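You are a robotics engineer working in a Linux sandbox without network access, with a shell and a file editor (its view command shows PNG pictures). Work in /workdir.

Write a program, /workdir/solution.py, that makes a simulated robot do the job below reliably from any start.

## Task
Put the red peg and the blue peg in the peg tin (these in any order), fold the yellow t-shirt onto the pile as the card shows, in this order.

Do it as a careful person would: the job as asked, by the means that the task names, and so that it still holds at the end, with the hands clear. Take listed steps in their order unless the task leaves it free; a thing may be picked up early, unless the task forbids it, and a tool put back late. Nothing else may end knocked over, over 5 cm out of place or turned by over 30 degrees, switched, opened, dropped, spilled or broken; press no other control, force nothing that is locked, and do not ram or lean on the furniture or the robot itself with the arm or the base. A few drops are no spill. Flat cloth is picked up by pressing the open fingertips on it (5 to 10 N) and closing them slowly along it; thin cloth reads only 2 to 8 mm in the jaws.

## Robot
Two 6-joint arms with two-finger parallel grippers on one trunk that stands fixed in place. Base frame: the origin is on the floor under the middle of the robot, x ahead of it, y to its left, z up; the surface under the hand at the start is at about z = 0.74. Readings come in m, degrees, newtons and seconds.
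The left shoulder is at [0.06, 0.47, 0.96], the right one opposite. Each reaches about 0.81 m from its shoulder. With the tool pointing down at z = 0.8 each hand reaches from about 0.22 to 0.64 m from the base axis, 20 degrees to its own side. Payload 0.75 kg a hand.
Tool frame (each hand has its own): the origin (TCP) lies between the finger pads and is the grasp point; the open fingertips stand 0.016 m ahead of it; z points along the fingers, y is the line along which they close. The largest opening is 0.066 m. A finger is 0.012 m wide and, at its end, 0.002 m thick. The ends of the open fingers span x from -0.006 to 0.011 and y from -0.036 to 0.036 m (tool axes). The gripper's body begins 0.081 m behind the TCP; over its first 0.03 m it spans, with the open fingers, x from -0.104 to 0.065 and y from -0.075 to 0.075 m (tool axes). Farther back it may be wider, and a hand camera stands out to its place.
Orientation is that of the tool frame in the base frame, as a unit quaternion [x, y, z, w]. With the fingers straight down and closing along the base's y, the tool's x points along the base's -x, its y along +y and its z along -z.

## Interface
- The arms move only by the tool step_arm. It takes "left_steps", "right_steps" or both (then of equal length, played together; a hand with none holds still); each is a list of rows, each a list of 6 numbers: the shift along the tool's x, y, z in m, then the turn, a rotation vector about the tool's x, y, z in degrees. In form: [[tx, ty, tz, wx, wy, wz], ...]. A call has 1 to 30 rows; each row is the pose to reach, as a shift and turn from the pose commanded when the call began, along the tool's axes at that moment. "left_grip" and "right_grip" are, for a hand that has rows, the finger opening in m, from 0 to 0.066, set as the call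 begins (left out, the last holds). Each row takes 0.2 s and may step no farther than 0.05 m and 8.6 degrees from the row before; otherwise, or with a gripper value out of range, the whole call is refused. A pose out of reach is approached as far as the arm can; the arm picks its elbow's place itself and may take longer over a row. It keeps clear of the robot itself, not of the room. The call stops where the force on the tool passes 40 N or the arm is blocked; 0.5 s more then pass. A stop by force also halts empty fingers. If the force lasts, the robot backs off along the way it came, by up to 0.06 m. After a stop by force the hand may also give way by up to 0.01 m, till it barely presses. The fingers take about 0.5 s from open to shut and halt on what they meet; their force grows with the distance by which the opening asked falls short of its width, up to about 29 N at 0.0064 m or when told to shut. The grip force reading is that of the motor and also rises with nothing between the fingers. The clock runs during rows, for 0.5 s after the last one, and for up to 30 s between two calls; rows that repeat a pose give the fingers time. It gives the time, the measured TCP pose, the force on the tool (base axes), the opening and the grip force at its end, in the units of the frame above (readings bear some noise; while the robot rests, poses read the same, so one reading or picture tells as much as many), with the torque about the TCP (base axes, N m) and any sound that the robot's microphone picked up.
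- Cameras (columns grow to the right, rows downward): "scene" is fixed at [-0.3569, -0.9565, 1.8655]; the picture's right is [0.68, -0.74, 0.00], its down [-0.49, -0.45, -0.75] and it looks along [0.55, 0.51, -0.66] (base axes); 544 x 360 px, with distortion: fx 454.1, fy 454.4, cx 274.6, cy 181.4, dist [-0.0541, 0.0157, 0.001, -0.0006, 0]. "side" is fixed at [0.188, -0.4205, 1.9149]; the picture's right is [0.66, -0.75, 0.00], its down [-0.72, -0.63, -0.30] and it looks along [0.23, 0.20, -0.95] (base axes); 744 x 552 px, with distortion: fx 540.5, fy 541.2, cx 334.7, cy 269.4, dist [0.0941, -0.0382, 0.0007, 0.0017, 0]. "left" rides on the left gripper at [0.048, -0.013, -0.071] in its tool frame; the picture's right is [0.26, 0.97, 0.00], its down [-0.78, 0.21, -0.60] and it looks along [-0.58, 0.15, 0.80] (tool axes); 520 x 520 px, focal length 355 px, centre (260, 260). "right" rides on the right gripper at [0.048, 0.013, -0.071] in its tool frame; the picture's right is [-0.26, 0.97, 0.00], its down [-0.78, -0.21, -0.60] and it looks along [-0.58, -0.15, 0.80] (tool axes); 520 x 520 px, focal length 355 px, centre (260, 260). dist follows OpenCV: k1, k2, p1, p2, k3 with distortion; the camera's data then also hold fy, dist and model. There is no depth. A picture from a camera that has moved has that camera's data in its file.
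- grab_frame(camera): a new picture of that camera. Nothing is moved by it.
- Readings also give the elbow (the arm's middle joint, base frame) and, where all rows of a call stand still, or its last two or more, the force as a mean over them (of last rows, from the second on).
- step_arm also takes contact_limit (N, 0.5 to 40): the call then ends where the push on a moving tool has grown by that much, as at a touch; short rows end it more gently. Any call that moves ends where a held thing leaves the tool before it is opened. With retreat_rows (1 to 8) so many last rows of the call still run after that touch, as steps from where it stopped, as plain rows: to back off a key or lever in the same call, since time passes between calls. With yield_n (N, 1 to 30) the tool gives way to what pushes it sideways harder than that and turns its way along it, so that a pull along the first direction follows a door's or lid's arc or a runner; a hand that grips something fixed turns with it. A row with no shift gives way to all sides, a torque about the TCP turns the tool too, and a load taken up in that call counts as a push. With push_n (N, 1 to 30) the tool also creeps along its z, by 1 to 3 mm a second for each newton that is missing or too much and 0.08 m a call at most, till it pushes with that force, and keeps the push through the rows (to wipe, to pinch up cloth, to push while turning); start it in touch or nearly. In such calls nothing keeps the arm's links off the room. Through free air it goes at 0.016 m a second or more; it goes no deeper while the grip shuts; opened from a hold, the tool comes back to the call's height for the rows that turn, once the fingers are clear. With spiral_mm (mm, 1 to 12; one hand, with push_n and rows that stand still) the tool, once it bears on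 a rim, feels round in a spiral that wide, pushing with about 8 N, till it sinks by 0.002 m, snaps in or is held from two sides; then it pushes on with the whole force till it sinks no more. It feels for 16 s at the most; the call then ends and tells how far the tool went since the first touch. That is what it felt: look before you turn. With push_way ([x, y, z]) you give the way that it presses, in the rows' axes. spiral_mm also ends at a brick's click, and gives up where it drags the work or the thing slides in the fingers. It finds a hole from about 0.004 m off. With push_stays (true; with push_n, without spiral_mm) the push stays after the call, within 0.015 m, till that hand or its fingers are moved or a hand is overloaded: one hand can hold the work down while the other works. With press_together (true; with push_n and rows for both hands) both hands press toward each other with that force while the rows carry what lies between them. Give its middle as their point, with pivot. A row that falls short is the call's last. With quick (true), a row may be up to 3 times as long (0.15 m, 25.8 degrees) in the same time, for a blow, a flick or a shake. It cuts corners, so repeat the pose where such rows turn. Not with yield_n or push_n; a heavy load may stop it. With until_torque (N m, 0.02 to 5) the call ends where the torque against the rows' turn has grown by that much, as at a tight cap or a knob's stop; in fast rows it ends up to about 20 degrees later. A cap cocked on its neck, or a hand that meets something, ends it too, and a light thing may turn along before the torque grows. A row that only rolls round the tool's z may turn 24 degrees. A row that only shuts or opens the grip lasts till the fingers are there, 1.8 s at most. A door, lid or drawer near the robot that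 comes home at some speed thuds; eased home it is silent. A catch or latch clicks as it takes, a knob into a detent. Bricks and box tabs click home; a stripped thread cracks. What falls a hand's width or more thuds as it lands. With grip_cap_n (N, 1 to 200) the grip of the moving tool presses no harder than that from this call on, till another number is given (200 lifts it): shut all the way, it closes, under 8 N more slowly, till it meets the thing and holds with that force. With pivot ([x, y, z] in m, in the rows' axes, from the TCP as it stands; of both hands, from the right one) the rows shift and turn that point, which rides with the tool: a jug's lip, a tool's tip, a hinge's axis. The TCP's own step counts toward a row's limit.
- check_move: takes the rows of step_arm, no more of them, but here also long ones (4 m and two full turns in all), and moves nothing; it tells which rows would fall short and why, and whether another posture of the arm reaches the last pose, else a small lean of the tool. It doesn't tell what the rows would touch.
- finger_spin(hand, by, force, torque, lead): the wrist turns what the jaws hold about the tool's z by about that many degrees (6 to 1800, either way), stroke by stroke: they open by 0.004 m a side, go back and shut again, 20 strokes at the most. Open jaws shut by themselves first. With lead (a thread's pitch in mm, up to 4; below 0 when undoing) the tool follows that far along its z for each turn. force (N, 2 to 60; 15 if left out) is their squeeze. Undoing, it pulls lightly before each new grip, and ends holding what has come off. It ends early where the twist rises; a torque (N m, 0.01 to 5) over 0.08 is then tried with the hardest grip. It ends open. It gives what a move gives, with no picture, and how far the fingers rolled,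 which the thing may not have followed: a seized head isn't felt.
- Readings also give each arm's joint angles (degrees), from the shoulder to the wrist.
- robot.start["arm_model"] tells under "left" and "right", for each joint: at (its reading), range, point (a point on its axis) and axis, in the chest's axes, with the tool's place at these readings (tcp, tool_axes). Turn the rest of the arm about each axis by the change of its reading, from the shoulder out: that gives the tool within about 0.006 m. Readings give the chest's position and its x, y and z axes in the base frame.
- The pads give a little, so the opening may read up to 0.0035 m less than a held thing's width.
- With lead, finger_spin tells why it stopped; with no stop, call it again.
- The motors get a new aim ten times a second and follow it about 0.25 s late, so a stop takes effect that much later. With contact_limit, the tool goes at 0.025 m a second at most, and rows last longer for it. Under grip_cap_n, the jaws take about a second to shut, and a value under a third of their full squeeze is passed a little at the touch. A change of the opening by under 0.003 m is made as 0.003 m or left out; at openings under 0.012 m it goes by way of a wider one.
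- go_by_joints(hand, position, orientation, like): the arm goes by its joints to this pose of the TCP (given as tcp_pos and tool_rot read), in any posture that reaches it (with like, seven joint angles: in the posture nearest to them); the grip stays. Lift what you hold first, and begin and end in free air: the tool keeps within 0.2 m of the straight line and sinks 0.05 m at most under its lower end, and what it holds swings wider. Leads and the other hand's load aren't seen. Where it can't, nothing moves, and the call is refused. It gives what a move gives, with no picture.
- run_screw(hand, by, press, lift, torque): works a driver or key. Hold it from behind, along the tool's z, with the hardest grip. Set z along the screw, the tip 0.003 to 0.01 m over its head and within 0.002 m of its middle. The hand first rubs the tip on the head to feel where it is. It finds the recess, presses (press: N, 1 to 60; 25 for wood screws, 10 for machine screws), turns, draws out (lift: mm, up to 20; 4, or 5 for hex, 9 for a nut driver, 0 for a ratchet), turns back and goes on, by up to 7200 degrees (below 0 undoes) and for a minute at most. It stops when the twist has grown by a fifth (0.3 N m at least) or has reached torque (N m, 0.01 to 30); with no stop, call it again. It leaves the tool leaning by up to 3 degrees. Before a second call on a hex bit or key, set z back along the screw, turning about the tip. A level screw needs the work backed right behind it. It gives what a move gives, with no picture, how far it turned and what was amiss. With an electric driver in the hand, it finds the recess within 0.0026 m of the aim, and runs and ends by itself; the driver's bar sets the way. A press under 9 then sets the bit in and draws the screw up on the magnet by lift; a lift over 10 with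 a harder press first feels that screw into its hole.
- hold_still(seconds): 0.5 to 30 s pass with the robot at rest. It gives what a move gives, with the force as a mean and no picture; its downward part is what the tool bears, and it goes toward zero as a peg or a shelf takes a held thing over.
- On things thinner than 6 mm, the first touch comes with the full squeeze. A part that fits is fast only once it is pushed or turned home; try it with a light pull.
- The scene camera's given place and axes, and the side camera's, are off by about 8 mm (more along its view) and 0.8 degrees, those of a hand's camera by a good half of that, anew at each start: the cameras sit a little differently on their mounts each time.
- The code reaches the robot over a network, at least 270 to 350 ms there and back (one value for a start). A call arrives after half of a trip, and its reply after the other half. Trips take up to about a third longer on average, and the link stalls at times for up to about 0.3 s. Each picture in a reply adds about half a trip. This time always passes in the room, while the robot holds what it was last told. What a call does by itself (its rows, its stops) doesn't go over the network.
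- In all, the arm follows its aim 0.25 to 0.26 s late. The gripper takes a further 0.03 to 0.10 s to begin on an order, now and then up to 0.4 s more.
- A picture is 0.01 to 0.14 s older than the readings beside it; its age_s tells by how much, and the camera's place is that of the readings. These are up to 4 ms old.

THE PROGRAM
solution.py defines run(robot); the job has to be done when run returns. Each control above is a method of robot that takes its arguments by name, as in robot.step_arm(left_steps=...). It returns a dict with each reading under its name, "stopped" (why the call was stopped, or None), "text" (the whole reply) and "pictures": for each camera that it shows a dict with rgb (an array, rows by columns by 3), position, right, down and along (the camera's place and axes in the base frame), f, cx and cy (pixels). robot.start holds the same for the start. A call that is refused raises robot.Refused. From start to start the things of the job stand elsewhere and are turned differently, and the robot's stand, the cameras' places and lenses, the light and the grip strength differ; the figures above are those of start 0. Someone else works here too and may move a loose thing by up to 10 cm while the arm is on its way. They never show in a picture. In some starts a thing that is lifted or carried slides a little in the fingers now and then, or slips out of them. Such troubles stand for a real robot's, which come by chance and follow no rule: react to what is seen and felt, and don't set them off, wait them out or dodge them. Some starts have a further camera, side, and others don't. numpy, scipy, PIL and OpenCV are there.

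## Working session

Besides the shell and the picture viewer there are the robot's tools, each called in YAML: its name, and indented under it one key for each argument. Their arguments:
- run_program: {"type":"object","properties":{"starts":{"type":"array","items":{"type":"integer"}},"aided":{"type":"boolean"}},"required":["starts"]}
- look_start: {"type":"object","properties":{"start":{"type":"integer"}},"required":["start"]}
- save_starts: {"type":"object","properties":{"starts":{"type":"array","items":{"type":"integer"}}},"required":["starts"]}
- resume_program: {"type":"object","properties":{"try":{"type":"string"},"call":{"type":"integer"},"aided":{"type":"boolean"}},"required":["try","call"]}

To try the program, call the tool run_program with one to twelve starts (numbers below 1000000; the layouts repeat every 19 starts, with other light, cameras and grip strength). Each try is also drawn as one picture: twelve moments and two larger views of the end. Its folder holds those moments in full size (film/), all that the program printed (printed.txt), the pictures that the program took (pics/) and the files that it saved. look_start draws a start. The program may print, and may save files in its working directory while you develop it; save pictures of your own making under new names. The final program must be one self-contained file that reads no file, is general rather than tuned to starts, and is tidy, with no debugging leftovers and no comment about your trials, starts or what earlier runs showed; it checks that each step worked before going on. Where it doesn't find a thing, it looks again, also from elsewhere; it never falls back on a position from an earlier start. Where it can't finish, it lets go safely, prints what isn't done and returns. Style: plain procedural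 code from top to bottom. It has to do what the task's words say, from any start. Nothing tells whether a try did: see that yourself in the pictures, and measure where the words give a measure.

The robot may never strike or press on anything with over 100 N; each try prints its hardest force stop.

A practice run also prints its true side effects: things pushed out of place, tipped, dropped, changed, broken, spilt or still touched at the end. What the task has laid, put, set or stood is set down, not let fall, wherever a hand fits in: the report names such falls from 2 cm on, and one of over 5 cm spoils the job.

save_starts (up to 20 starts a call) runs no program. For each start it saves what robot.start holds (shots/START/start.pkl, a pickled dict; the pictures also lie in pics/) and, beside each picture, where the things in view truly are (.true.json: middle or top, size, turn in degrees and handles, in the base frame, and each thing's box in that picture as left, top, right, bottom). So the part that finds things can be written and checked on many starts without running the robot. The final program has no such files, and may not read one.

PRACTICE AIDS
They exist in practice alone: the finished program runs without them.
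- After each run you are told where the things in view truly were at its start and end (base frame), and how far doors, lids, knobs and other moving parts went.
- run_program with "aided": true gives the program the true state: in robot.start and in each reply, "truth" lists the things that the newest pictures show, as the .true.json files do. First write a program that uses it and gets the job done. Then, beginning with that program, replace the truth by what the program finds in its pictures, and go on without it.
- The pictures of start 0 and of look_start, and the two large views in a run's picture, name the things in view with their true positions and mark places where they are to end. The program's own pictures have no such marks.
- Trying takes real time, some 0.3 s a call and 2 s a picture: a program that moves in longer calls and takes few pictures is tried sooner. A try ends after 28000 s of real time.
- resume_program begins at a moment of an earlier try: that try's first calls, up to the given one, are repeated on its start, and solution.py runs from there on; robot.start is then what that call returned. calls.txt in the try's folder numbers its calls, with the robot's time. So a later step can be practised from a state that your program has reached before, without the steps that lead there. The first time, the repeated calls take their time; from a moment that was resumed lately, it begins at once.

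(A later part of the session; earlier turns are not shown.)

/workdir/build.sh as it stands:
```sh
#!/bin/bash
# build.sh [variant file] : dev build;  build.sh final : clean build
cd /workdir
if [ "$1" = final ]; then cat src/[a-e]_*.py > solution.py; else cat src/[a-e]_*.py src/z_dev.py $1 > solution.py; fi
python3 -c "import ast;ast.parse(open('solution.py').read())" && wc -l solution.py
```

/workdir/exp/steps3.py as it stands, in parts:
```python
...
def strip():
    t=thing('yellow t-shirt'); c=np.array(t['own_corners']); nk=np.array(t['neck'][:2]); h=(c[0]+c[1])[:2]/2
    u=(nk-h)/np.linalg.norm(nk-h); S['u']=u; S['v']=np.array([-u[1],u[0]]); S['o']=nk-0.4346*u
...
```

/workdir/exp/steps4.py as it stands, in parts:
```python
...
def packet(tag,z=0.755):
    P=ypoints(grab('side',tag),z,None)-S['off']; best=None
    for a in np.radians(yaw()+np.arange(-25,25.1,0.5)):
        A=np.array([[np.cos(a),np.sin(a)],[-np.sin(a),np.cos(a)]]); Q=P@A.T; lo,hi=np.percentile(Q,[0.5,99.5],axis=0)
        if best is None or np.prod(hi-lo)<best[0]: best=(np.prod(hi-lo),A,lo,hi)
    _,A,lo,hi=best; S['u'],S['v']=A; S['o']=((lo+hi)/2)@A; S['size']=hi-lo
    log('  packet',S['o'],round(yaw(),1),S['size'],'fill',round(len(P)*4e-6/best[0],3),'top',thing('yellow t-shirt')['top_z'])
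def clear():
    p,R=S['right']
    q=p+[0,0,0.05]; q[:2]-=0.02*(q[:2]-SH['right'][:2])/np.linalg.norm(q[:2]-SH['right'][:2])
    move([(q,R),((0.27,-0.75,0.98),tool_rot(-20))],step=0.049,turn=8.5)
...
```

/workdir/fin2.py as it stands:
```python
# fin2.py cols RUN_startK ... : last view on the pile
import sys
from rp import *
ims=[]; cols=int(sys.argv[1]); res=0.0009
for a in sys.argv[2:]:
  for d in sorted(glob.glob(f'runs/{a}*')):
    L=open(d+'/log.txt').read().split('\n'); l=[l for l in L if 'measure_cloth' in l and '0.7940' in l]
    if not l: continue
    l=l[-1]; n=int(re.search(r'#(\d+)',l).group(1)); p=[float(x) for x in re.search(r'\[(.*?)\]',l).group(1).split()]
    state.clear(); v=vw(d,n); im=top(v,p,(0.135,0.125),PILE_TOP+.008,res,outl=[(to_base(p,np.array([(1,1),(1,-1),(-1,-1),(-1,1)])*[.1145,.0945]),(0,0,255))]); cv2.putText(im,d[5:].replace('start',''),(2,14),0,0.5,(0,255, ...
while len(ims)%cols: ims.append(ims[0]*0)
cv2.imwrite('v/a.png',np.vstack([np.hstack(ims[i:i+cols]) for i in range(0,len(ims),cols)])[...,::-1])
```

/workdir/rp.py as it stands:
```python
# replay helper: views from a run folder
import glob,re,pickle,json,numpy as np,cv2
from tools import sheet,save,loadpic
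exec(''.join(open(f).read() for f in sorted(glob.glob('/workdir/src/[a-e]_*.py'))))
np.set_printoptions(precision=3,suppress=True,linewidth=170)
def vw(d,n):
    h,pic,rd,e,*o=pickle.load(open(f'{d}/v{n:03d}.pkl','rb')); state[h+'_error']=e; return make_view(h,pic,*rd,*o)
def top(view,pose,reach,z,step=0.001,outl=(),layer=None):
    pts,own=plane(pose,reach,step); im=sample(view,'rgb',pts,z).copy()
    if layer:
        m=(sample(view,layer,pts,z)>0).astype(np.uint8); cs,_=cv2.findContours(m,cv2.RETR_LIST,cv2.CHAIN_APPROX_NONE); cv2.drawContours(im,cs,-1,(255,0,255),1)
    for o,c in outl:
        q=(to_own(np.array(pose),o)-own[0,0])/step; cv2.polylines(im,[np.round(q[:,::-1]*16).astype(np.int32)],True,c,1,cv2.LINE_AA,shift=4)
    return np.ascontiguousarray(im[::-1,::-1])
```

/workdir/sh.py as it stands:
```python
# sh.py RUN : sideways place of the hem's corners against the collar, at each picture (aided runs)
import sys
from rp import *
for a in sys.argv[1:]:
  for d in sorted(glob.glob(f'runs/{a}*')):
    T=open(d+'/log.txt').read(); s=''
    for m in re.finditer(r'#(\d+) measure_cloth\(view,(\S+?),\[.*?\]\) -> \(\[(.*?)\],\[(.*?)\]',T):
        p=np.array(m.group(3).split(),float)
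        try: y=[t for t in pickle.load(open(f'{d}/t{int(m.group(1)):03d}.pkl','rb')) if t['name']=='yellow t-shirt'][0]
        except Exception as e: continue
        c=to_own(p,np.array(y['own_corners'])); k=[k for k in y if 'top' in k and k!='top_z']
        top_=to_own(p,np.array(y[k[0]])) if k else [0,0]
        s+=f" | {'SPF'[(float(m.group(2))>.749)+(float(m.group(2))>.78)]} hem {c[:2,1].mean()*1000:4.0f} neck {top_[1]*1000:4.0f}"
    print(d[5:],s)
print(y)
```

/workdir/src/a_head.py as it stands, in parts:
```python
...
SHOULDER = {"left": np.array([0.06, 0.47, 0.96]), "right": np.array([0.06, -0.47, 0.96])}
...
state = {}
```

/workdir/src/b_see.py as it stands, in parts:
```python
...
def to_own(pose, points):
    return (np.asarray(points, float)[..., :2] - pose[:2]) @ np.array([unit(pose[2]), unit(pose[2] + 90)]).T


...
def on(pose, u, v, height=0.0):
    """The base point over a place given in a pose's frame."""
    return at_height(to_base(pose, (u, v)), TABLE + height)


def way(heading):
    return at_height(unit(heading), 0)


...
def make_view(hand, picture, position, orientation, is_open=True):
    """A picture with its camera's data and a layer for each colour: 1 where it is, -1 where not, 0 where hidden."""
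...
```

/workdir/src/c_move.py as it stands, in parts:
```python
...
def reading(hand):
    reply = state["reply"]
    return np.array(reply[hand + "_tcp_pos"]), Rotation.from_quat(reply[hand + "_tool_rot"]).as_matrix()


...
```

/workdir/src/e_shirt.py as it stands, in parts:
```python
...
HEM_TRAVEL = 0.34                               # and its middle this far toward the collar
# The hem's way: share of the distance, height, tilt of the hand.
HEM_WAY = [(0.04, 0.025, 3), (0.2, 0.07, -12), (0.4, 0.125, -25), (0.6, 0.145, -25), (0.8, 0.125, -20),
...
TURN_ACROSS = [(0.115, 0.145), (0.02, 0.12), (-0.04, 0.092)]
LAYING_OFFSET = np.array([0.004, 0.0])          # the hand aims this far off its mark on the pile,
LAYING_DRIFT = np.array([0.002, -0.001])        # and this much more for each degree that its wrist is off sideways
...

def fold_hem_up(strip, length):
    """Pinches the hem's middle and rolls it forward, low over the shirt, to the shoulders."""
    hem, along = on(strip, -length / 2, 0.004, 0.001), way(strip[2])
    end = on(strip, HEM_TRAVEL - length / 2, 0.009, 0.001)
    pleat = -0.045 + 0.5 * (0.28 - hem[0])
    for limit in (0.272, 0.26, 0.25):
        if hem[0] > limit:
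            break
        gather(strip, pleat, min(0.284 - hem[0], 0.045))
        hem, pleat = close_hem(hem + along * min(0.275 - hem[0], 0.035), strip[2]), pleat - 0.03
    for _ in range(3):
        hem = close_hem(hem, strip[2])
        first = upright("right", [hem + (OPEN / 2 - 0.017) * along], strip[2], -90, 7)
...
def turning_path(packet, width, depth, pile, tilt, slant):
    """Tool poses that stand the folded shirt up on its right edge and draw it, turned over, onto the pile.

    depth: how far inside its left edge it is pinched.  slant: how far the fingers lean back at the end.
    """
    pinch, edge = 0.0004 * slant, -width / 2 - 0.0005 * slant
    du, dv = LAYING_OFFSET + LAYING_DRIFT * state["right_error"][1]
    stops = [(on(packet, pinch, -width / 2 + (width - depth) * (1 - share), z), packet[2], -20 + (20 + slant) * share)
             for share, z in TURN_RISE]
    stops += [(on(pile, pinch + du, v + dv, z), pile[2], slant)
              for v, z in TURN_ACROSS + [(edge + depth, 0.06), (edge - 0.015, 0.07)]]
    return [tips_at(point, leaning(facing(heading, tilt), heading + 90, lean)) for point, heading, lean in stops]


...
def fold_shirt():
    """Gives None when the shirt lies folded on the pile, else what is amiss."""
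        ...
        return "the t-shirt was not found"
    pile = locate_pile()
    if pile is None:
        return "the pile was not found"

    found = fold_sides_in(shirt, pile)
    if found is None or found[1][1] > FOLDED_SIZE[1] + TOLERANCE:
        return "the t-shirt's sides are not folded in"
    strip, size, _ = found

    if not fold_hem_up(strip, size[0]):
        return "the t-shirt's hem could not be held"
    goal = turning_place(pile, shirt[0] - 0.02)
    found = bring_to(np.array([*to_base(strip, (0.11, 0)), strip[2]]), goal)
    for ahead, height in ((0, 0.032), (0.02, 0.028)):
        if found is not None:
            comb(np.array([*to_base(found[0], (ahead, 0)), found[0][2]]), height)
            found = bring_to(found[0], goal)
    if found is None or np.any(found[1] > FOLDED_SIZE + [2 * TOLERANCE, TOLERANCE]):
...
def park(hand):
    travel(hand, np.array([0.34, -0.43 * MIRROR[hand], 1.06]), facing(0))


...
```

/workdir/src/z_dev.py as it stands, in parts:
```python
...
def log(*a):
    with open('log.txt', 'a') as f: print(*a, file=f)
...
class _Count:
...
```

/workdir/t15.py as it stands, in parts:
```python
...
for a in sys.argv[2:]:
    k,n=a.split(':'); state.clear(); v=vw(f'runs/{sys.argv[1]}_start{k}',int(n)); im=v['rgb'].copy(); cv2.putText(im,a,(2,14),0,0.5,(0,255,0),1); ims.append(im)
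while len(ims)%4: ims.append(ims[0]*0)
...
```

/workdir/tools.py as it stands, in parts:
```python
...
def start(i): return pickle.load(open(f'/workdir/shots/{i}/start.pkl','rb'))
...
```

```bash
cd /workdir && cp src/e_shirt.py var/e_shirt_063fix.py && python3 - <<'E'
s=open('src/e_shirt.py').read()
s=s.replace('''def fold_hem_up(strip, length):
    """Pinches the hem's middle and rolls it forward, low over the shirt, to the shoulders."""
    hem, along = on(strip, -length / 2, 0.004, 0.001), way(strip[2])
    end = on(strip, HEM_TRAVEL - length / 2, 0.009, 0.001)
''','''def hem_shift(strip, length, points):
    """How far to the left the hem has to go for its left edge to lie HEM_INSET inside that of the chest."""
    u, v = to_own(strip, points).T
    hem, chest = (np.percentile(v[np.abs(u / length - share) < 0.04], 99) for share in (-0.44, 0.26))
    return np.clip(chest - hem - HEM_INSET, -0.012, 0.005)


def fold_hem_up(strip, length, shift):
    """Pinches the hem's middle and rolls it forward, low over the shirt, to the shoulders."""
    hem, along = on(strip, -length / 2, 0.004, 0.001), way(strip[2])
    end = on(strip, HEM_TRAVEL - length / 2, 0.004 + shift, 0.001)
''')
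s=s.replace('''    strip, size, _ = found

    if not fold_hem_up(strip, size[0]):''','''    strip, size, points = found

    if not fold_hem_up(strip, size[0], hem_shift(strip, size[0], points)):''')
s=s.replace('''# The hem's way:''','''HEM_INSET = 0.014                               # turning over draws the hem out by about this much on the pinched side
# The hem's way:''')
s=s.replace("pinch, edge = 0.0004 * slant, -width","pinch, edge = PINCH_AT + 0.0004 * slant, -width")
s=s.replace('''LAYING_OFFSET =''','''PINCH_AT = 0.0                                  # that edge is pinched this far from its middle toward the collar
LAYING_OFFSET =''',1)
open('src/e_shirt.py','w').write(s)
E
cat > var/so1.py <<'E'
def run(robot):
    global PINCH_AT
    robot = _Count(robot)
    state.clear(); state.update(robot=robot, reply=robot.start)
    for hand in SHOULDER:
        state[hand] = reading(hand)
        make_view(hand, robot.start["pictures"][hand], *reading(hand))
    PINCH_AT = -0.005 if K in (1373, 1338, 1362, 1354, 1415, 1404) else 0.0
    log('VAR', PINCH_AT)
    park('left')
    print(PINCH_AT, fold_shirt())
E
./build.sh var/so1.py
```

```text
1243 solution.py
```

run_program:
  starts: [1333,1373,1392,1338,1406,1362,1423,1354,1410,1415,1408,1404]
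  aided: true

```text
start 1333: the program ran to its end; ended at 243 s after 143 calls; force stops 0; side effects: none; picture: runs/064_start1333/film.png
truly, at the start (base frame, m): red peg middle [0.315, -0.003, 0.748], turned -79.0 degrees; wash tin top [0.495, 0.07, 0.744], turned -90.0 degrees; blue peg middle [0.382, 0.029, 0.748], turned -129.0 degrees; yellow t-shirt middle [0.531, -0.28, 0.742], its own corners (two of the hem, then the upper outer ends) [[0.309, -0.458, 0.742], [0.291, -0.126, 0.742], [0.633, -0.022, 0.743], [0.659, -0.526, 0.743]], the middle of its top edge [0.734, -0.269, 0.742], 100% lying open; peg tin middle [0.495, 0.07, 0.757], turned -90.0 degrees
truly, at the end (base frame, m): red peg middle [0.315, -0.003, 0.748], turned -79.0 degrees; wash tin top [0.495, 0.07, 0.744], turned -90.0 degrees; blue peg middle [0.382, 0.029, 0.748], turned -129.0 degrees; yellow t-shirt middle [0.509, -0.665, 0.796], its own corners (two of the hem, then the upper outer ends) [[0.556, -0.552, 0.789], [0.588, -0.641, 0.792], [0.535, -0.602, 0.787], [0.569, -0.683, 0.798]], the middle of its top edge [0.588, -0.608, 0.783], 26% lying open; folded blue t-shirt middle [0.517, -0.669, 0.771], turned -63.0 degrees; folded green t-shirt middle [0.524, -0.664, 0.75], turned -66.0 degrees; folding card middle [0.864, -0.546, 0.873], turned -93.0 degrees
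0.0 None

start 1373: the program ran to its end; ended at 259 s after 161 calls; force stops 1, the hardest at 43 N; side effects: none; picture: runs/064_start1373/film.png
truly, at the start (base frame, m): red peg middle [0.276, 0.146, 0.748], turned -151.0 degrees; wash tin top [0.395, 0.02, 0.744], turned -90.0 degrees; blue peg middle [0.255, -0.077, 0.748], turned 26.0 degrees; yellow t-shirt middle [0.431, -0.33, 0.742], its own corners (two of the hem, then the upper outer ends) [[0.209, -0.508, 0.742], [0.191, -0.176, 0.742], [0.533, -0.072, 0.743], [0.559, -0.576, 0.743]], the middle of its top edge [0.634, -0.319, 0.742], 100% lying open; peg tin middle [0.395, 0.02, 0.757], turned -90.0 degrees; folded blue t-shirt middle [0.367, -0.737, 0.771], turned -72.0 degrees; folded green t-shirt middle [0.376, -0.726, 0.75], turned -75.0 degrees; folding card middle [0.789, -0.509, 0.873], turned -85.0 degrees
truly, at the end (base frame, m): red peg middle [0.276, 0.146, 0.748], turned -151.0 degrees; wash tin top [0.395, 0.02, 0.744], turned -90.0 degrees; blue peg middle [0.255, -0.077, 0.748], turned 26.0 degrees; yellow t-shirt middle [0.364, -0.736, 0.794], its own corners (two of the hem, then the upper outer ends) [[0.428, -0.602, 0.779], [0.444, -0.738, 0.789], [0.407, -0.664, 0.789], [0.416, -0.787, 0.801]], the middle of its top edge [0.475, -0.703, 0.788], 29% lying open; folded blue t-shirt middle [0.367, -0.737, 0.771], turned -72.0 degrees; folded green t-shirt middle [0.376, -0.726, 0.75], turned -75.0 degrees
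-0.005 None

start 1392: the program ran to its end; ended at 296 s after 176 calls; force stops 0; side effects: none; picture: runs/064_start1392/film.png
truly, at the start (base frame, m): red peg middle [0.276, 0.146, 0.748], turned -151.0 degrees; wash tin top [0.395, 0.02, 0.744], turned -90.0 degrees; blue peg middle [0.255, -0.077, 0.748], turned 26.0 degrees; yellow t-shirt middle [0.431, -0.33, 0.742], its own corners (two of the hem, then the upper outer ends) [[0.209, -0.508, 0.742], [0.191, -0.176, 0.742], [0.533, -0.072, 0.743], [0.559, -0.576, 0.743]], the middle of its top edge [0.634, -0.319, 0.742], 100% lying open; peg tin middle [0.395, 0.02, 0.757], turned -90.0 degrees; folded blue t-shirt middle [0.367, -0.737, 0.771], turned -72.0 degrees
truly, at the end (base frame, m): red peg middle [0.276, 0.146, 0.748], turned -151.0 degrees; wash tin top [0.395, 0.02, 0.744], turned -90.0 degrees; blue peg middle [0.255, -0.077, 0.748], turned 26.0 degrees; yellow t-shirt middle [0.359, -0.752, 0.796], its own corners (two of the hem, then the upper outer ends) [[0.394, -0.642, 0.786], [0.407, -0.73, 0.792], [0.394, -0.674, 0.789], [0.436, -0.779, 0.796]], the middle of its top edge [0.472, -0.702, 0.783], 29% lying open; folded blue t-shirt middle [0.368, -0.737, 0.771], turned -72.0 degrees; folded green t-shirt middle [0.377, -0.726, 0.75], turned -75.0 degrees
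0.0 None

start 1338: the program ran to its end; ended at 248 s after 152 calls; force stops 1, the hardest at 40 N; side effects: none; picture: runs/064_start1338/film.png
truly, at the start (base frame, m): red peg middle [0.464, 0.157, 0.748], turned 82.0 degrees; wash tin top [0.352, 0.241, 0.744], turned -9.0 degrees; blue peg middle [0.302, 0.011, 0.748], turned -4.0 degrees; yellow t-shirt middle [0.481, -0.23, 0.742], its own corners (two of the hem, then the upper outer ends) [[0.259, -0.408, 0.742], [0.241, -0.076, 0.742], [0.583, 0.028, 0.743], [0.609, -0.476, 0.743]], the middle of its top edge [0.684, -0.219, 0.742], 100% lying open; peg tin middle [0.352, 0.241, 0.757], turned -9.0 degrees
truly, at the end (base frame, m): red peg middle [0.464, 0.157, 0.748], turned 82.0 degrees; wash tin top [0.352, 0.241, 0.744], turned -9.0 degrees; blue peg middle [0.302, 0.011, 0.748], turned -4.0 degrees; yellow t-shirt middle [0.386, -0.61, 0.795], its own corners (two of the hem, then the upper outer ends) [[0.486, -0.589, 0.787], [0.445, -0.648, 0.79], [0.463, -0.582, 0.791], [0.402, -0.672, 0.801]], the middle of its top edge [0.456, -0.695, 0.785], 28% lying open; folded blue t-shirt middle [0.397, -0.605, 0.771], turned -116.0 degrees; folded green t-shirt middle [0.406, -0.601, 0.75], turned -119.0 degrees; peg tin middle [0.352, 0.241, 0.757], turned -9.0 degrees
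-0.005 None

start 1406: the program ran to its end; ended at 277 s after 165 calls; force stops 0; side effects: none; picture: runs/064_start1406/film.png
truly, at the start (base frame, m): red peg middle [0.324, 0.203, 0.748], turned -159.0 degrees; wash tin top [0.395, 0.07, 0.744], turned -90.0 degrees; blue peg middle [0.28, 0.014, 0.748], turned 105.0 degrees; yellow t-shirt middle [0.431, -0.28, 0.742], its own corners (two of the hem, then the upper outer ends) [[0.209, -0.458, 0.742], [0.191, -0.126, 0.742], [0.533, -0.022, 0.743], [0.559, -0.526, 0.743]], the middle of its top edge [0.634, -0.269, 0.742], 100% lying open; peg tin middle [0.395, 0.07, 0.757], turned -90.0 degrees
truly, at the end (base frame, m): red peg middle [0.324, 0.203, 0.748], turned -159.0 degrees; wash tin top [0.395, 0.07, 0.744], turned -90.0 degrees; blue peg middle [0.28, 0.014, 0.748], turned 105.0 degrees; yellow t-shirt middle [0.333, -0.703, 0.796], its own corners (two of the hem, then the upper outer ends) [[0.397, -0.724, 0.787], [0.394, -0.717, 0.792], [0.398, -0.659, 0.794], [0.367, -0.771, 0.805]], the middle of its top edge [0.456, -0.717, 0.783], 27% lying open; folded blue t-shirt middle [0.344, -0.709, 0.771], turned -105.0 degrees; folded green t-shirt middle [0.354, -0.709, 0.75], turned -108.0 degrees
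0.0 None

start 1362: the program ran to its end; ended at 253 s after 152 calls; force stops 0; side effects: none; picture: runs/064_start1362/film.png
truly, at the start (base frame, m): red peg middle [0.308, 0.075, 0.748], turned 177.0 degrees; wash tin top [0.445, 0.07, 0.744], turned -90.0 degrees; blue peg middle [0.368, -0.081, 0.748], turned -5.0 degrees; yellow t-shirt middle [0.481, -0.279, 0.742], its own corners (two of the hem, then the upper outer ends) [[0.259, -0.458, 0.742], [0.241, -0.125, 0.742], [0.583, -0.021, 0.743], [0.609, -0.526, 0.743]], the middle of its top edge [0.684, -0.269, 0.742], 100% lying open; peg tin middle [0.445, 0.07, 0.757], turned -90.0 degrees
truly, at the end (base frame, m): red peg middle [0.308, 0.075, 0.748], turned 177.0 degrees; wash tin top [0.445, 0.07, 0.744], turned -90.0 degrees; blue peg middle [0.368, -0.081, 0.748], turned -5.0 degrees; yellow t-shirt middle [0.468, -0.698, 0.795], its own corners (two of the hem, then the upper outer ends) [[0.531, -0.613, 0.788], [0.54, -0.677, 0.791], [0.485, -0.625, 0.797], [0.531, -0.722, 0.795]], the middle of its top edge [0.582, -0.668, 0.783], 27% lying open; folded blue t-shirt middle [0.48, -0.703, 0.771], turned -70.0 degrees; folded green t-shirt middle [0.489, -0.694, 0.75], turned -73.0 degrees; folding card middle [0.828, -0.568, 0.873], turned -90.0 degrees
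-0.005 None

start 1423: the program ran to its end; ended at 274 s after 172 calls; force stops 0; side effects: none; picture: runs/064_start1423/film.png
truly, at the start (base frame, m): red peg middle [0.328, 0.06, 0.748], turned -82.0 degrees; wash tin top [0.495, 0.12, 0.744], turned -90.0 degrees; blue peg middle [0.392, 0.129, 0.748], turned 123.0 degrees; yellow t-shirt middle [0.531, -0.229, 0.742], its own corners (two of the hem, then the upper outer ends) [[0.309, -0.408, 0.742], [0.291, -0.075, 0.742], [0.633, 0.029, 0.743], [0.659, -0.475, 0.743]], the middle of its top edge [0.734, -0.219, 0.742], 100% lying open; peg tin middle [0.495, 0.12, 0.757], turned -90.0 degrees
truly, at the end (base frame, m): red peg middle [0.328, 0.06, 0.748], turned -82.0 degrees; wash tin top [0.495, 0.12, 0.744], turned -90.0 degrees; blue peg middle [0.392, 0.129, 0.748], turned 123.0 degrees; yellow t-shirt middle [0.439, -0.616, 0.797], its own corners (two of the hem, then the upper outer ends) [[0.51, -0.615, 0.791], [0.519, -0.594, 0.799], [0.496, -0.579, 0.791], [0.491, -0.625, 0.798]], the middle of its top edge [0.541, -0.577, 0.783], 25% lying open; folded blue t-shirt middle [0.456, -0.606, 0.771], turned -76.0 degrees; folded green t-shirt middle [0.466, -0.594, 0.75], turned -78.0 degrees
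0.0 None

start 1354: the program ran to its end; ended at 263 s after 158 calls; force stops 0; side effects: none; picture: runs/064_start1354/film.png
truly, at the start (base frame, m): red peg middle [0.276, 0.146, 0.748], turned -151.0 degrees; wash tin top [0.395, 0.02, 0.744], turned -90.0 degrees; blue peg middle [0.255, -0.077, 0.748], turned 26.0 degrees; yellow t-shirt middle [0.431, -0.33, 0.742], its own corners (two of the hem, then the upper outer ends) [[0.209, -0.508, 0.742], [0.191, -0.176, 0.742], [0.533, -0.072, 0.743], [0.559, -0.576, 0.743]], the middle of its top edge [0.634, -0.319, 0.742], 100% lying open; peg tin middle [0.395, 0.02, 0.757], turned -90.0 degrees
truly, at the end (base frame, m): red peg middle [0.276, 0.146, 0.748], turned -151.0 degrees; wash tin top [0.395, 0.02, 0.744], turned -90.0 degrees; blue peg middle [0.255, -0.077, 0.748], turned 26.0 degrees; yellow t-shirt middle [0.365, -0.737, 0.797], its own corners (two of the hem, then the upper outer ends) [[0.413, -0.625, 0.784], [0.433, -0.725, 0.79], [0.399, -0.67, 0.787], [0.424, -0.784, 0.805]], the middle of its top edge [0.466, -0.691, 0.783], 27% lying open; folded blue t-shirt middle [0.367, -0.737, 0.771], turned -72.0 degrees; folded green t-shirt middle [0.376, -0.726, 0.75], turned -75.0 degrees
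-0.005 None

start 1410: the program ran to its end; ended at 259 s after 151 calls; force stops 0; side effects: none; picture: runs/064_start1410/film.png
truly, at the start (base frame, m): red peg middle [0.369, 0.033, 0.748], turned -163.0 degrees; wash tin top [0.418, 0.176, 0.744], turned -157.0 degrees; blue peg middle [0.268, 0.247, 0.748], turned 170.0 degrees; yellow t-shirt middle [0.481, -0.23, 0.742], its own corners (two of the hem, then the upper outer ends) [[0.259, -0.408, 0.742], [0.241, -0.076, 0.742], [0.583, 0.028, 0.743], [0.609, -0.476, 0.743]], the middle of its top edge [0.684, -0.219, 0.742], 100% lying open; peg tin middle [0.418, 0.176, 0.757], turned -157.0 degrees
truly, at the end (base frame, m): red peg middle [0.369, 0.033, 0.748], turned -163.0 degrees; wash tin top [0.418, 0.176, 0.744], turned -157.0 degrees; blue peg middle [0.268, 0.247, 0.748], turned 170.0 degrees; yellow t-shirt middle [0.44, -0.639, 0.796], its own corners (two of the hem, then the upper outer ends) [[0.539, -0.58, 0.786], [0.514, -0.691, 0.787], [0.5, -0.609, 0.788], [0.481, -0.698, 0.796]], the middle of its top edge [0.552, -0.669, 0.783], 28% lying open; folded blue t-shirt middle [0.448, -0.641, 0.771], turned -98.0 degrees; folded green t-shirt middle [0.458, -0.644, 0.75], turned -101.0 degrees; peg tin middle [0.418, 0.176, 0.757], turned -157.0 degrees
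0.0 None

start 1415: the program ran to its end; ended at 263 s after 166 calls; force stops 0; side effects: none; picture: runs/064_start1415/film.png
truly, at the start (base frame, m): red peg middle [0.388, 0.013, 0.748], turned 99.0 degrees; wash tin top [0.495, 0.02, 0.744], turned -90.0 degrees; blue peg middle [0.402, 0.18, 0.748], turned -90.0 degrees; yellow t-shirt middle [0.531, -0.329, 0.742], its own corners (two of the hem, then the upper outer ends) [[0.309, -0.508, 0.742], [0.291, -0.175, 0.742], [0.633, -0.071, 0.743], [0.659, -0.575, 0.743]], the middle of its top edge [0.734, -0.319, 0.742], 100% lying open; peg tin middle [0.495, 0.02, 0.757], turned -90.0 degrees
truly, at the end (base frame, m): red peg middle [0.388, 0.013, 0.748], turned 99.0 degrees; wash tin top [0.495, 0.02, 0.744], turned -90.0 degrees; blue peg middle [0.402, 0.18, 0.748], turned -90.0 degrees; yellow t-shirt middle [0.509, -0.755, 0.796], its own corners (two of the hem, then the upper outer ends) [[0.583, -0.754, 0.789], [0.588, -0.75, 0.797], [0.565, -0.72, 0.792], [0.565, -0.778, 0.796]], the middle of its top edge [0.625, -0.721, 0.783], 27% lying open; folded blue t-shirt middle [0.524, -0.752, 0.771], turned -87.0 degrees; folded green t-shirt middle [0.535, -0.746, 0.75], turned -90.0 degrees
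-0.005 None

start 1408: the program ran to its end; ended at 261 s after 153 calls; force stops 0; side effects: none; picture: runs/064_start1408/film.png
truly, at the start (base frame, m): red peg middle [0.291, 0.068, 0.748], turned -33.0 degrees; wash tin top [0.445, 0.12, 0.744], turned -90.0 degrees; blue peg middle [0.454, 0.281, 0.748], turned 5.0 degrees; yellow t-shirt middle [0.481, -0.229, 0.742], its own corners (two of the hem, then the upper outer ends) [[0.259, -0.408, 0.742], [0.241, -0.075, 0.742], [0.583, 0.029, 0.743], [0.609, -0.476, 0.743]], the middle of its top edge [0.684, -0.219, 0.742], 100% lying open; peg tin middle [0.445, 0.12, 0.757], turned -90.0 degrees
truly, at the end (base frame, m): red peg middle [0.291, 0.068, 0.748], turned -33.0 degrees; wash tin top [0.445, 0.12, 0.744], turned -90.0 degrees; blue peg middle [0.454, 0.281, 0.748], turned 5.0 degrees; yellow t-shirt middle [0.373, -0.635, 0.795], its own corners (two of the hem, then the upper outer ends) [[0.462, -0.594, 0.787], [0.448, -0.655, 0.792], [0.428, -0.591, 0.791], [0.414, -0.697, 0.807]], the middle of its top edge [0.492, -0.643, 0.783], 27% lying open; folded blue t-shirt middle [0.379, -0.637, 0.771], turned -93.0 degrees; folded green t-shirt middle [0.389, -0.636, 0.75], turned -96.0 degrees; peg tin middle [0.445, 0.12, 0.757], turned -90.0 degrees
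0.0 None

start 1404: the program ran to its end; ended at 261 s after 159 calls; force stops 0; side effects: none; picture: runs/064_start1404/film.png
truly, at the start (base frame, m): red peg middle [0.328, 0.06, 0.748], turned -82.0 degrees; wash tin top [0.495, 0.12, 0.744], turned -90.0 degrees; blue peg middle [0.392, 0.129, 0.748], turned 123.0 degrees; yellow t-shirt middle [0.531, -0.23, 0.742], its own corners (two of the hem, then the upper outer ends) [[0.309, -0.408, 0.742], [0.291, -0.076, 0.742], [0.633, 0.028, 0.743], [0.659, -0.476, 0.743]], the middle of its top edge [0.734, -0.219, 0.742], 100% lying open; peg tin middle [0.495, 0.12, 0.757], turned -90.0 degrees
truly, at the end (base frame, m): red peg middle [0.328, 0.06, 0.748], turned -82.0 degrees; wash tin top [0.495, 0.12, 0.744], turned -90.0 degrees; blue peg middle [0.392, 0.129, 0.748], turned 123.0 degrees; yellow t-shirt middle [0.435, -0.628, 0.797], its own corners (two of the hem, then the upper outer ends) [[0.503, -0.601, 0.796], [0.513, -0.59, 0.794], [0.464, -0.573, 0.793], [0.503, -0.632, 0.807]], the middle of its top edge [0.544, -0.603, 0.791], 24% lying open; folded blue t-shirt middle [0.455, -0.607, 0.771], turned -76.0 degrees; folded green t-shirt middle [0.465, -0.594, 0.75], turned -78.0 degrees
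-0.005 None
```

```bash
cd /workdir && python3 fin2.py 6 064 && for d in runs/064*; do echo $d $(grep -h "^VAR\|FINAL" $d/log.txt) $(grep -o "fold_hem_up.*" $d/log.txt | sed 's/.*,//'); done; python3 sh.py 064 | head -12 | sed 's/neck    0//g'
```

```text
runs/064_start1333 VAR 0.0 FINAL [2. 7.] -1.5 [213. 181.] 0.817 askew 10 -0.0061) -> True
runs/064_start1338 VAR -0.005 FINAL [ 3. -9.] -4.5 [223. 190.] 0.9 askew 18 -0.0086) -> True
runs/064_start1354 VAR -0.005 FINAL [5. 1.] 1.5 [209. 188.] 0.84 askew 7 -0.0013) -> True
runs/064_start1362 VAR -0.005 FINAL [3. 7.] -1.5 [222. 178.] 0.851 askew 10 -0.0062) -> True
runs/064_start1373 VAR -0.005 FINAL [4. 3.] -3.5 [212. 194.] 0.935 askew 10 0.0050) -> True
runs/064_start1392 VAR 0.0 FINAL [ -6. -20.] 16.5 [219. 191.] 0.889 askew 54 FINAL [-0. -6.] 3.5 [221. 190.] 0.909 askew 13 0.0043) -> True
runs/064_start1404 VAR -0.005 FINAL [ -2. -32.] -5.0 [219. 156.] 0.87 askew 42 FINAL [-17. -19.] 1.0 [216. 166.] 0.939 askew 21 -0.0097) -> True
runs/064_start1406 VAR 0.0 FINAL [1. 6.] 0.5 [223. 176.] 0.848 askew 7 -0.0020) -> True
runs/064_start1408 VAR 0.0 FINAL [3. 0.] -4.0 [224. 178.] 0.848 askew 9 -0.0025) -> True
runs/064_start1410 VAR 0.0 FINAL [ 2. -1.] -6.0 [220. 185.] 0.846 askew 13 -0.0055) -> True
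runs/064_start1415 VAR -0.005 FINAL [-4. -5.] 9.0 [226. 184.] 0.799 askew 23 FINAL [-2. 0.] 5.5 [221. 184.] 0.799 askew 12 -0.0120) -> True
runs/064_start1423 VAR 0.0 FINAL [ -5. -15.] 1.5 [219. 178.] 0.804 askew 18 FINAL [-11. -9.] 3.5 [214. 184.] 0.788 askew 17 FINAL [-11. -6.] 3.0 [209. 188.] 0.78 askew 16 -0.0059) -> True
064_start1333  | S hem   -9  | P hem   -6  | P hem   -7  | P hem   -7  | P hem   -6  | F hem   37 
064_start1338  | S hem   -3  | P hem   -3  | P hem   -4  | P hem   -5  | P hem   -4  | F hem   36 
064_start1354  | S hem   -6  | P hem   -5  | P hem   -5  | P hem   -5  | P hem   -5  | F hem   36 
064_start1362  | S hem   -1  | P hem   -4  | P hem   -0  | P hem    0  | P hem   -2  | F hem   35 
064_start1373  | S hem  -11  | P hem    5  | P hem    8  | P hem    8  | P hem    8  | F hem   48 
064_start1392  | S hem   -9  | P hem   -9  | P hem  -11  | P hem  -11  | P hem  -10  | F hem   37  | F hem   39 
064_start1404  | S hem  -12  | P hem  -16  | P hem   -7  | P hem   -8  | P hem   -9  | F hem   26  | F hem   23 
064_start1406  | S hem    1  | P hem  -10  | P hem   -6  | P hem   -5  | P hem   -6  | F hem   -2 
064_start1408  | S hem   -8  | P hem   -6  | P hem   -4  | P hem   -3  | P hem   -4  | F hem   24 
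064_start1410  | S hem  -11  | P hem    4  | P hem    5  | P hem    6  | P hem    7  | F hem   29 
064_start1415  | S hem   -1  | P hem   -4  | P hem   -6  | P hem   -6  | P hem   -6  | F hem   -9  | F hem  -11 
064_start1423  | S hem  -20  | P hem  -20  | P hem  -12  | P hem  -10  | P hem   -9  | F hem    1  | F hem   -2  | F hem   -1 
```

View /workdir/v/a.png

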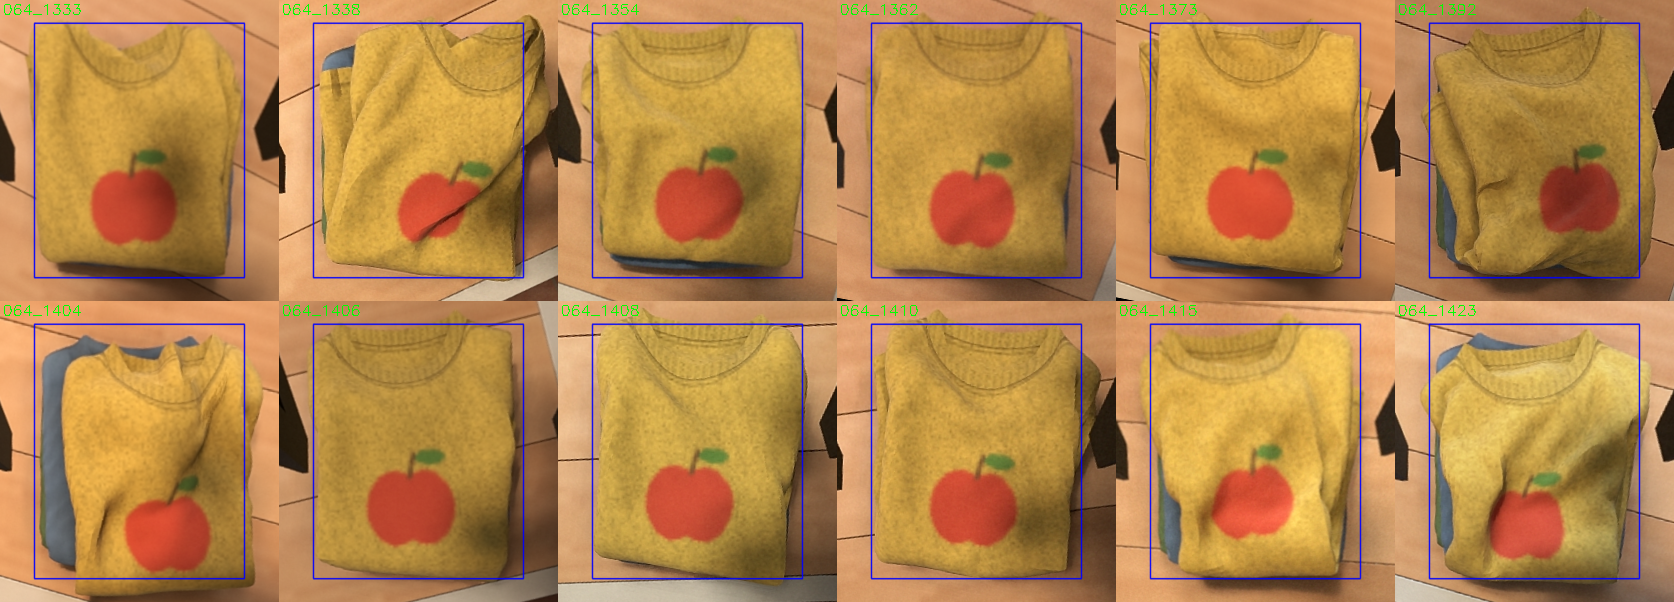

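```bash
cd /workdir; cat > st.py <<'E'
import glob,cv2,sys,numpy as np
rows=[]
for k in sys.argv[2:]:
    d=f'runs/{sys.argv[1]}_start{k}'
    fs=sorted(glob.glob(d+'/o*strip.png'))+sorted(glob.glob(d+'/o*packet.png'))[:1]+sorted(glob.glob(d+'/o*packet.png'))[-1:]+sorted(glob.glob(d+'/o*final.png'))[:1]
    ims=[cv2.imread(f) for f in fs]; ims=[cv2.resize(i,(int(i.shape[1]*280/i.shape[0]),280)) for i in ims]
    r=np.hstack(ims); cv2.putText(r,str(k),(4,18),0,0.6,(255,255,255),2); rows.append(r)
if len(rows)%2: rows.append(rows[0]*0)
cv2.imwrite('v/a.png',np.vstack([np.hstack(rows[i:i+2]) for i in range(0,len(rows),2)]))
E
python3 st.py 064 1338 1392 1404 1415 1423 1354; for k in 1338 1404 1415; do echo $k; awk '/turn_onto_pile/{f=1} f&&/ mv /{print} /FINAL/{if(f)exit}' runs/064_start$k/log.txt | awk '{printf "%s ", $0; print ""}' | sed 's/.*p=\[\(.*\)\] d=.*F=\(\[.*\]\).*/\1 \2/' | awk '{printf "%.3f:%s ", $3, $6}'; echo; done
```

```text
1338
0.875:-0.3] 0.858:3.6] 0.838:3.5] 0.831:2.7] 0.830:-1.4] 0.831:-1.1] 0.833:0.9] 0.865:-5.7] 0.874:0.3] 0.858:2.9] 0.839:3.0] 0.832:3.5] 0.829:1.9] 0.829:-2.0] 0.835:1.4] 0.862:-5.0] 0.870:-0.4] 0.860:3.6] 0.840:3.9] 0.830:3.8] 0.828:1.5] 0.829:0.2] 0.833:0.0] 0.861:-4.8] 1.051:-3.2] 
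1404
0.872:-2.9] 0.856:0.6] 0.839:1.9] 0.831:0.3] 0.832:0.3] 0.831:1.1] 0.832:1.6] 0.859:-5.0] 0.868:-2.4] 0.859:0.9] 0.839:1.2] 0.832:0.1] 0.831:0.9] 0.832:0.1] 0.832:-0.1] 0.866:-1.7] 0.870:-1.7] 0.858:1.8] 0.837:1.8] 0.831:1.2] 0.831:0.4] 0.829:1.5] 0.831:1.7] 0.859:-3.4] 1.039:-4.0] 
1415
0.865:-1.7] 0.863:0.0] 0.838:3.1] 0.832:1.0] 0.832:1.0] 0.832:1.1] 0.830:0.2] 0.872:-0.5] 0.861:-4.1] 0.864:1.1] 0.838:1.1] 0.830:1.5] 0.830:0.9] 0.829:1.1] 0.831:1.3] 0.870:-0.1] 0.862:-2.0] 0.863:1.8] 0.839:1.4] 0.829:1.5] 0.830:1.0] 0.829:0.5] 0.830:0.6] 0.871:-0.3] 1.033:4.1] 
```

View /workdir/v/a.png

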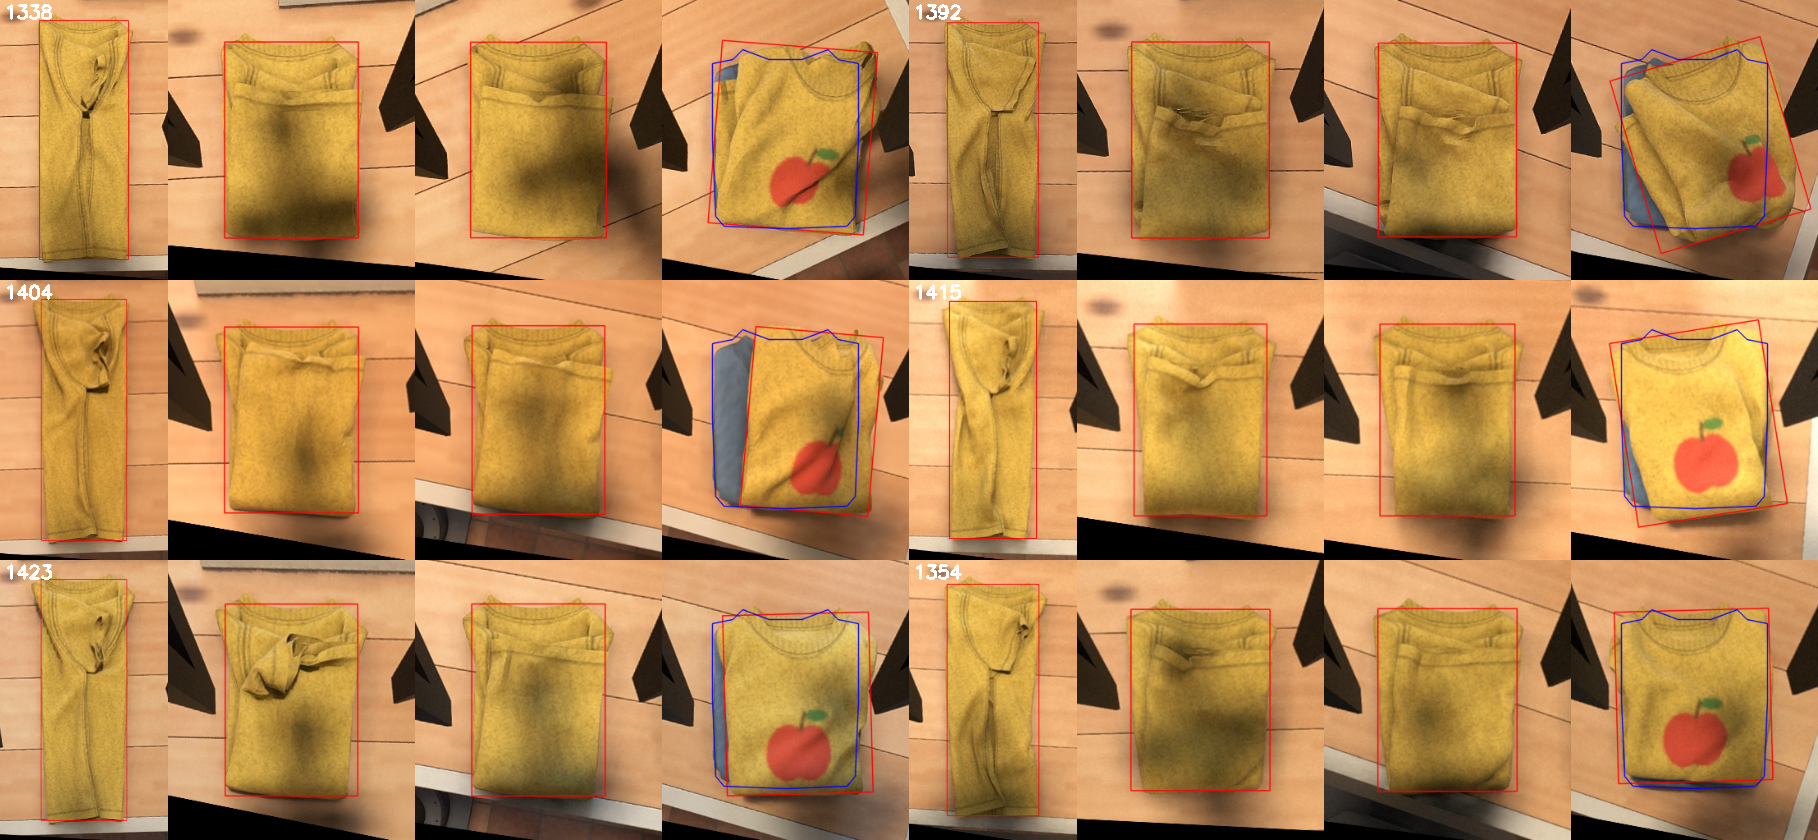

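```bash
cd /workdir && python3 - <<'E'
import glob,cv2,numpy as np
ims=[]
for d in sorted(glob.glob('runs/045*')):
    fs=sorted(glob.glob(d+'/o*final.png'))
    if len(fs)<2: continue
    for k,g in enumerate(fs[:2]):
        im=cv2.imread(g)[25:-25,15:-15].copy(); cv2.putText(im,d[-4:]+' '+'ba'[k],(4,16),0,0.55,(255,255,255),2); ims.append(im)
while len(ims)%8: ims.append(ims[0]*0)
cv2.imwrite('v/a.png',np.vstack([np.hstack(ims[i:i+8]) for i in range(0,len(ims),8)]))
E
diff <(sed -n '/def smooth_on/,/^def measure_on/p' runs/045_start1292/solution.py) <(sed -n '/def smooth_on/,/^def measure_on/p' src/e_shirt.py); tail -25 runs/045_start1292/solution.py; grep -o " tug(.*" runs/064*/log.txt | cut -c1-150
```

```text
3c3
<     for height, u in product((0.034, 0.028), (-0.035, 0.035)):
---
>     for u, height in ((-0.035, 0.034), (0.035, 0.034), (0, 0.033)):
8,13d7
< def smooth_on(pile):
<     measure_on_pile(pile); truth('laid'); state['combing'] = 1; _so(pile); state['combing'] = 0
< _cb = comb
< def comb(pose, height):
<     _cb(pose, height)
<     if state.get('combing'): truth(f'comb{height:.3f}')
        if 'truth' in r: pickle.dump(r['truth'], open(f"t{state['calls']:03d}.pkl", 'wb'))
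        return r
_tp = take_picture
def take_picture(hand):
    v = _tp(hand); y = state['reply']
    pickle.dump((hand, y['pictures'][hand], reading(hand), state.get(hand + '_error', np.zeros(3)), gap(hand) > OPEN - 0.003), open(f"v{state['calls']:03d}.pkl", 'wb')); return v
_run = run
def run(robot):
    if 'variant' in globals(): variant()
    _run(_Count(robot))
def truth(tag):
    r = state['robot'].r.grab_frame(camera='right'); T = {t['name']: t for t in r.get('truth', [])}
    if 'folded blue t-shirt' in T: b = T['folded blue t-shirt']; state['tp'] = np.array([*b['centre'][:2], b['yaw'] + 90])
    y = T.get('yellow t-shirt')
    if y and 'tp' in state: log('TRUTH', tag, 'c', (to_own(state['tp'], y['centre']) * 1000).round().astype(int), 'z', y['centre'][2], 'top', y['top_z'], 'corners', (to_own(state['tp'], y['corners']) * 1000).round().astype(int).tolist(), 'neck', (to_own(state['tp'], y['neck']) * 1000).round().astype(int))
_lp = locate_pile
def locate_pile(*a):
    r = _lp(*a); truth('table'); return r
_so = smooth_on
def smooth_on(pile):
    measure_on_pile(pile); truth('laid'); state['combing'] = 1; _so(pile); state['combing'] = 0
_cb = comb
def comb(pose, height):
    _cb(pose, height)
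    if state.get('combing'): truth(f'comb{height:.3f}')
runs/064_start1392/log.txt: tug([ 0.362 -0.76  36.502],[-0.044  0.095],90,[0.029 0.024]) -> None
runs/064_start1404/log.txt: tug([ 0.461 -0.646 10.243],[-0.044  0.078],90,[-0.02   0.011]) -> None
runs/064_start1415/log.txt: tug([ 0.52  -0.757 12.899],[-0.068  0.092],90,[0.018 0.015]) -> None
runs/064_start1423/log.txt: tug([ 0.456 -0.631 16.01 ],[-0.044  0.089],90,[0.    0.011]) -> None
runs/064_start1423/log.txt: tug([ 0.449 -0.627 18.01 ],[-0.043  0.092],90,[0.01  0.005]) -> None
```

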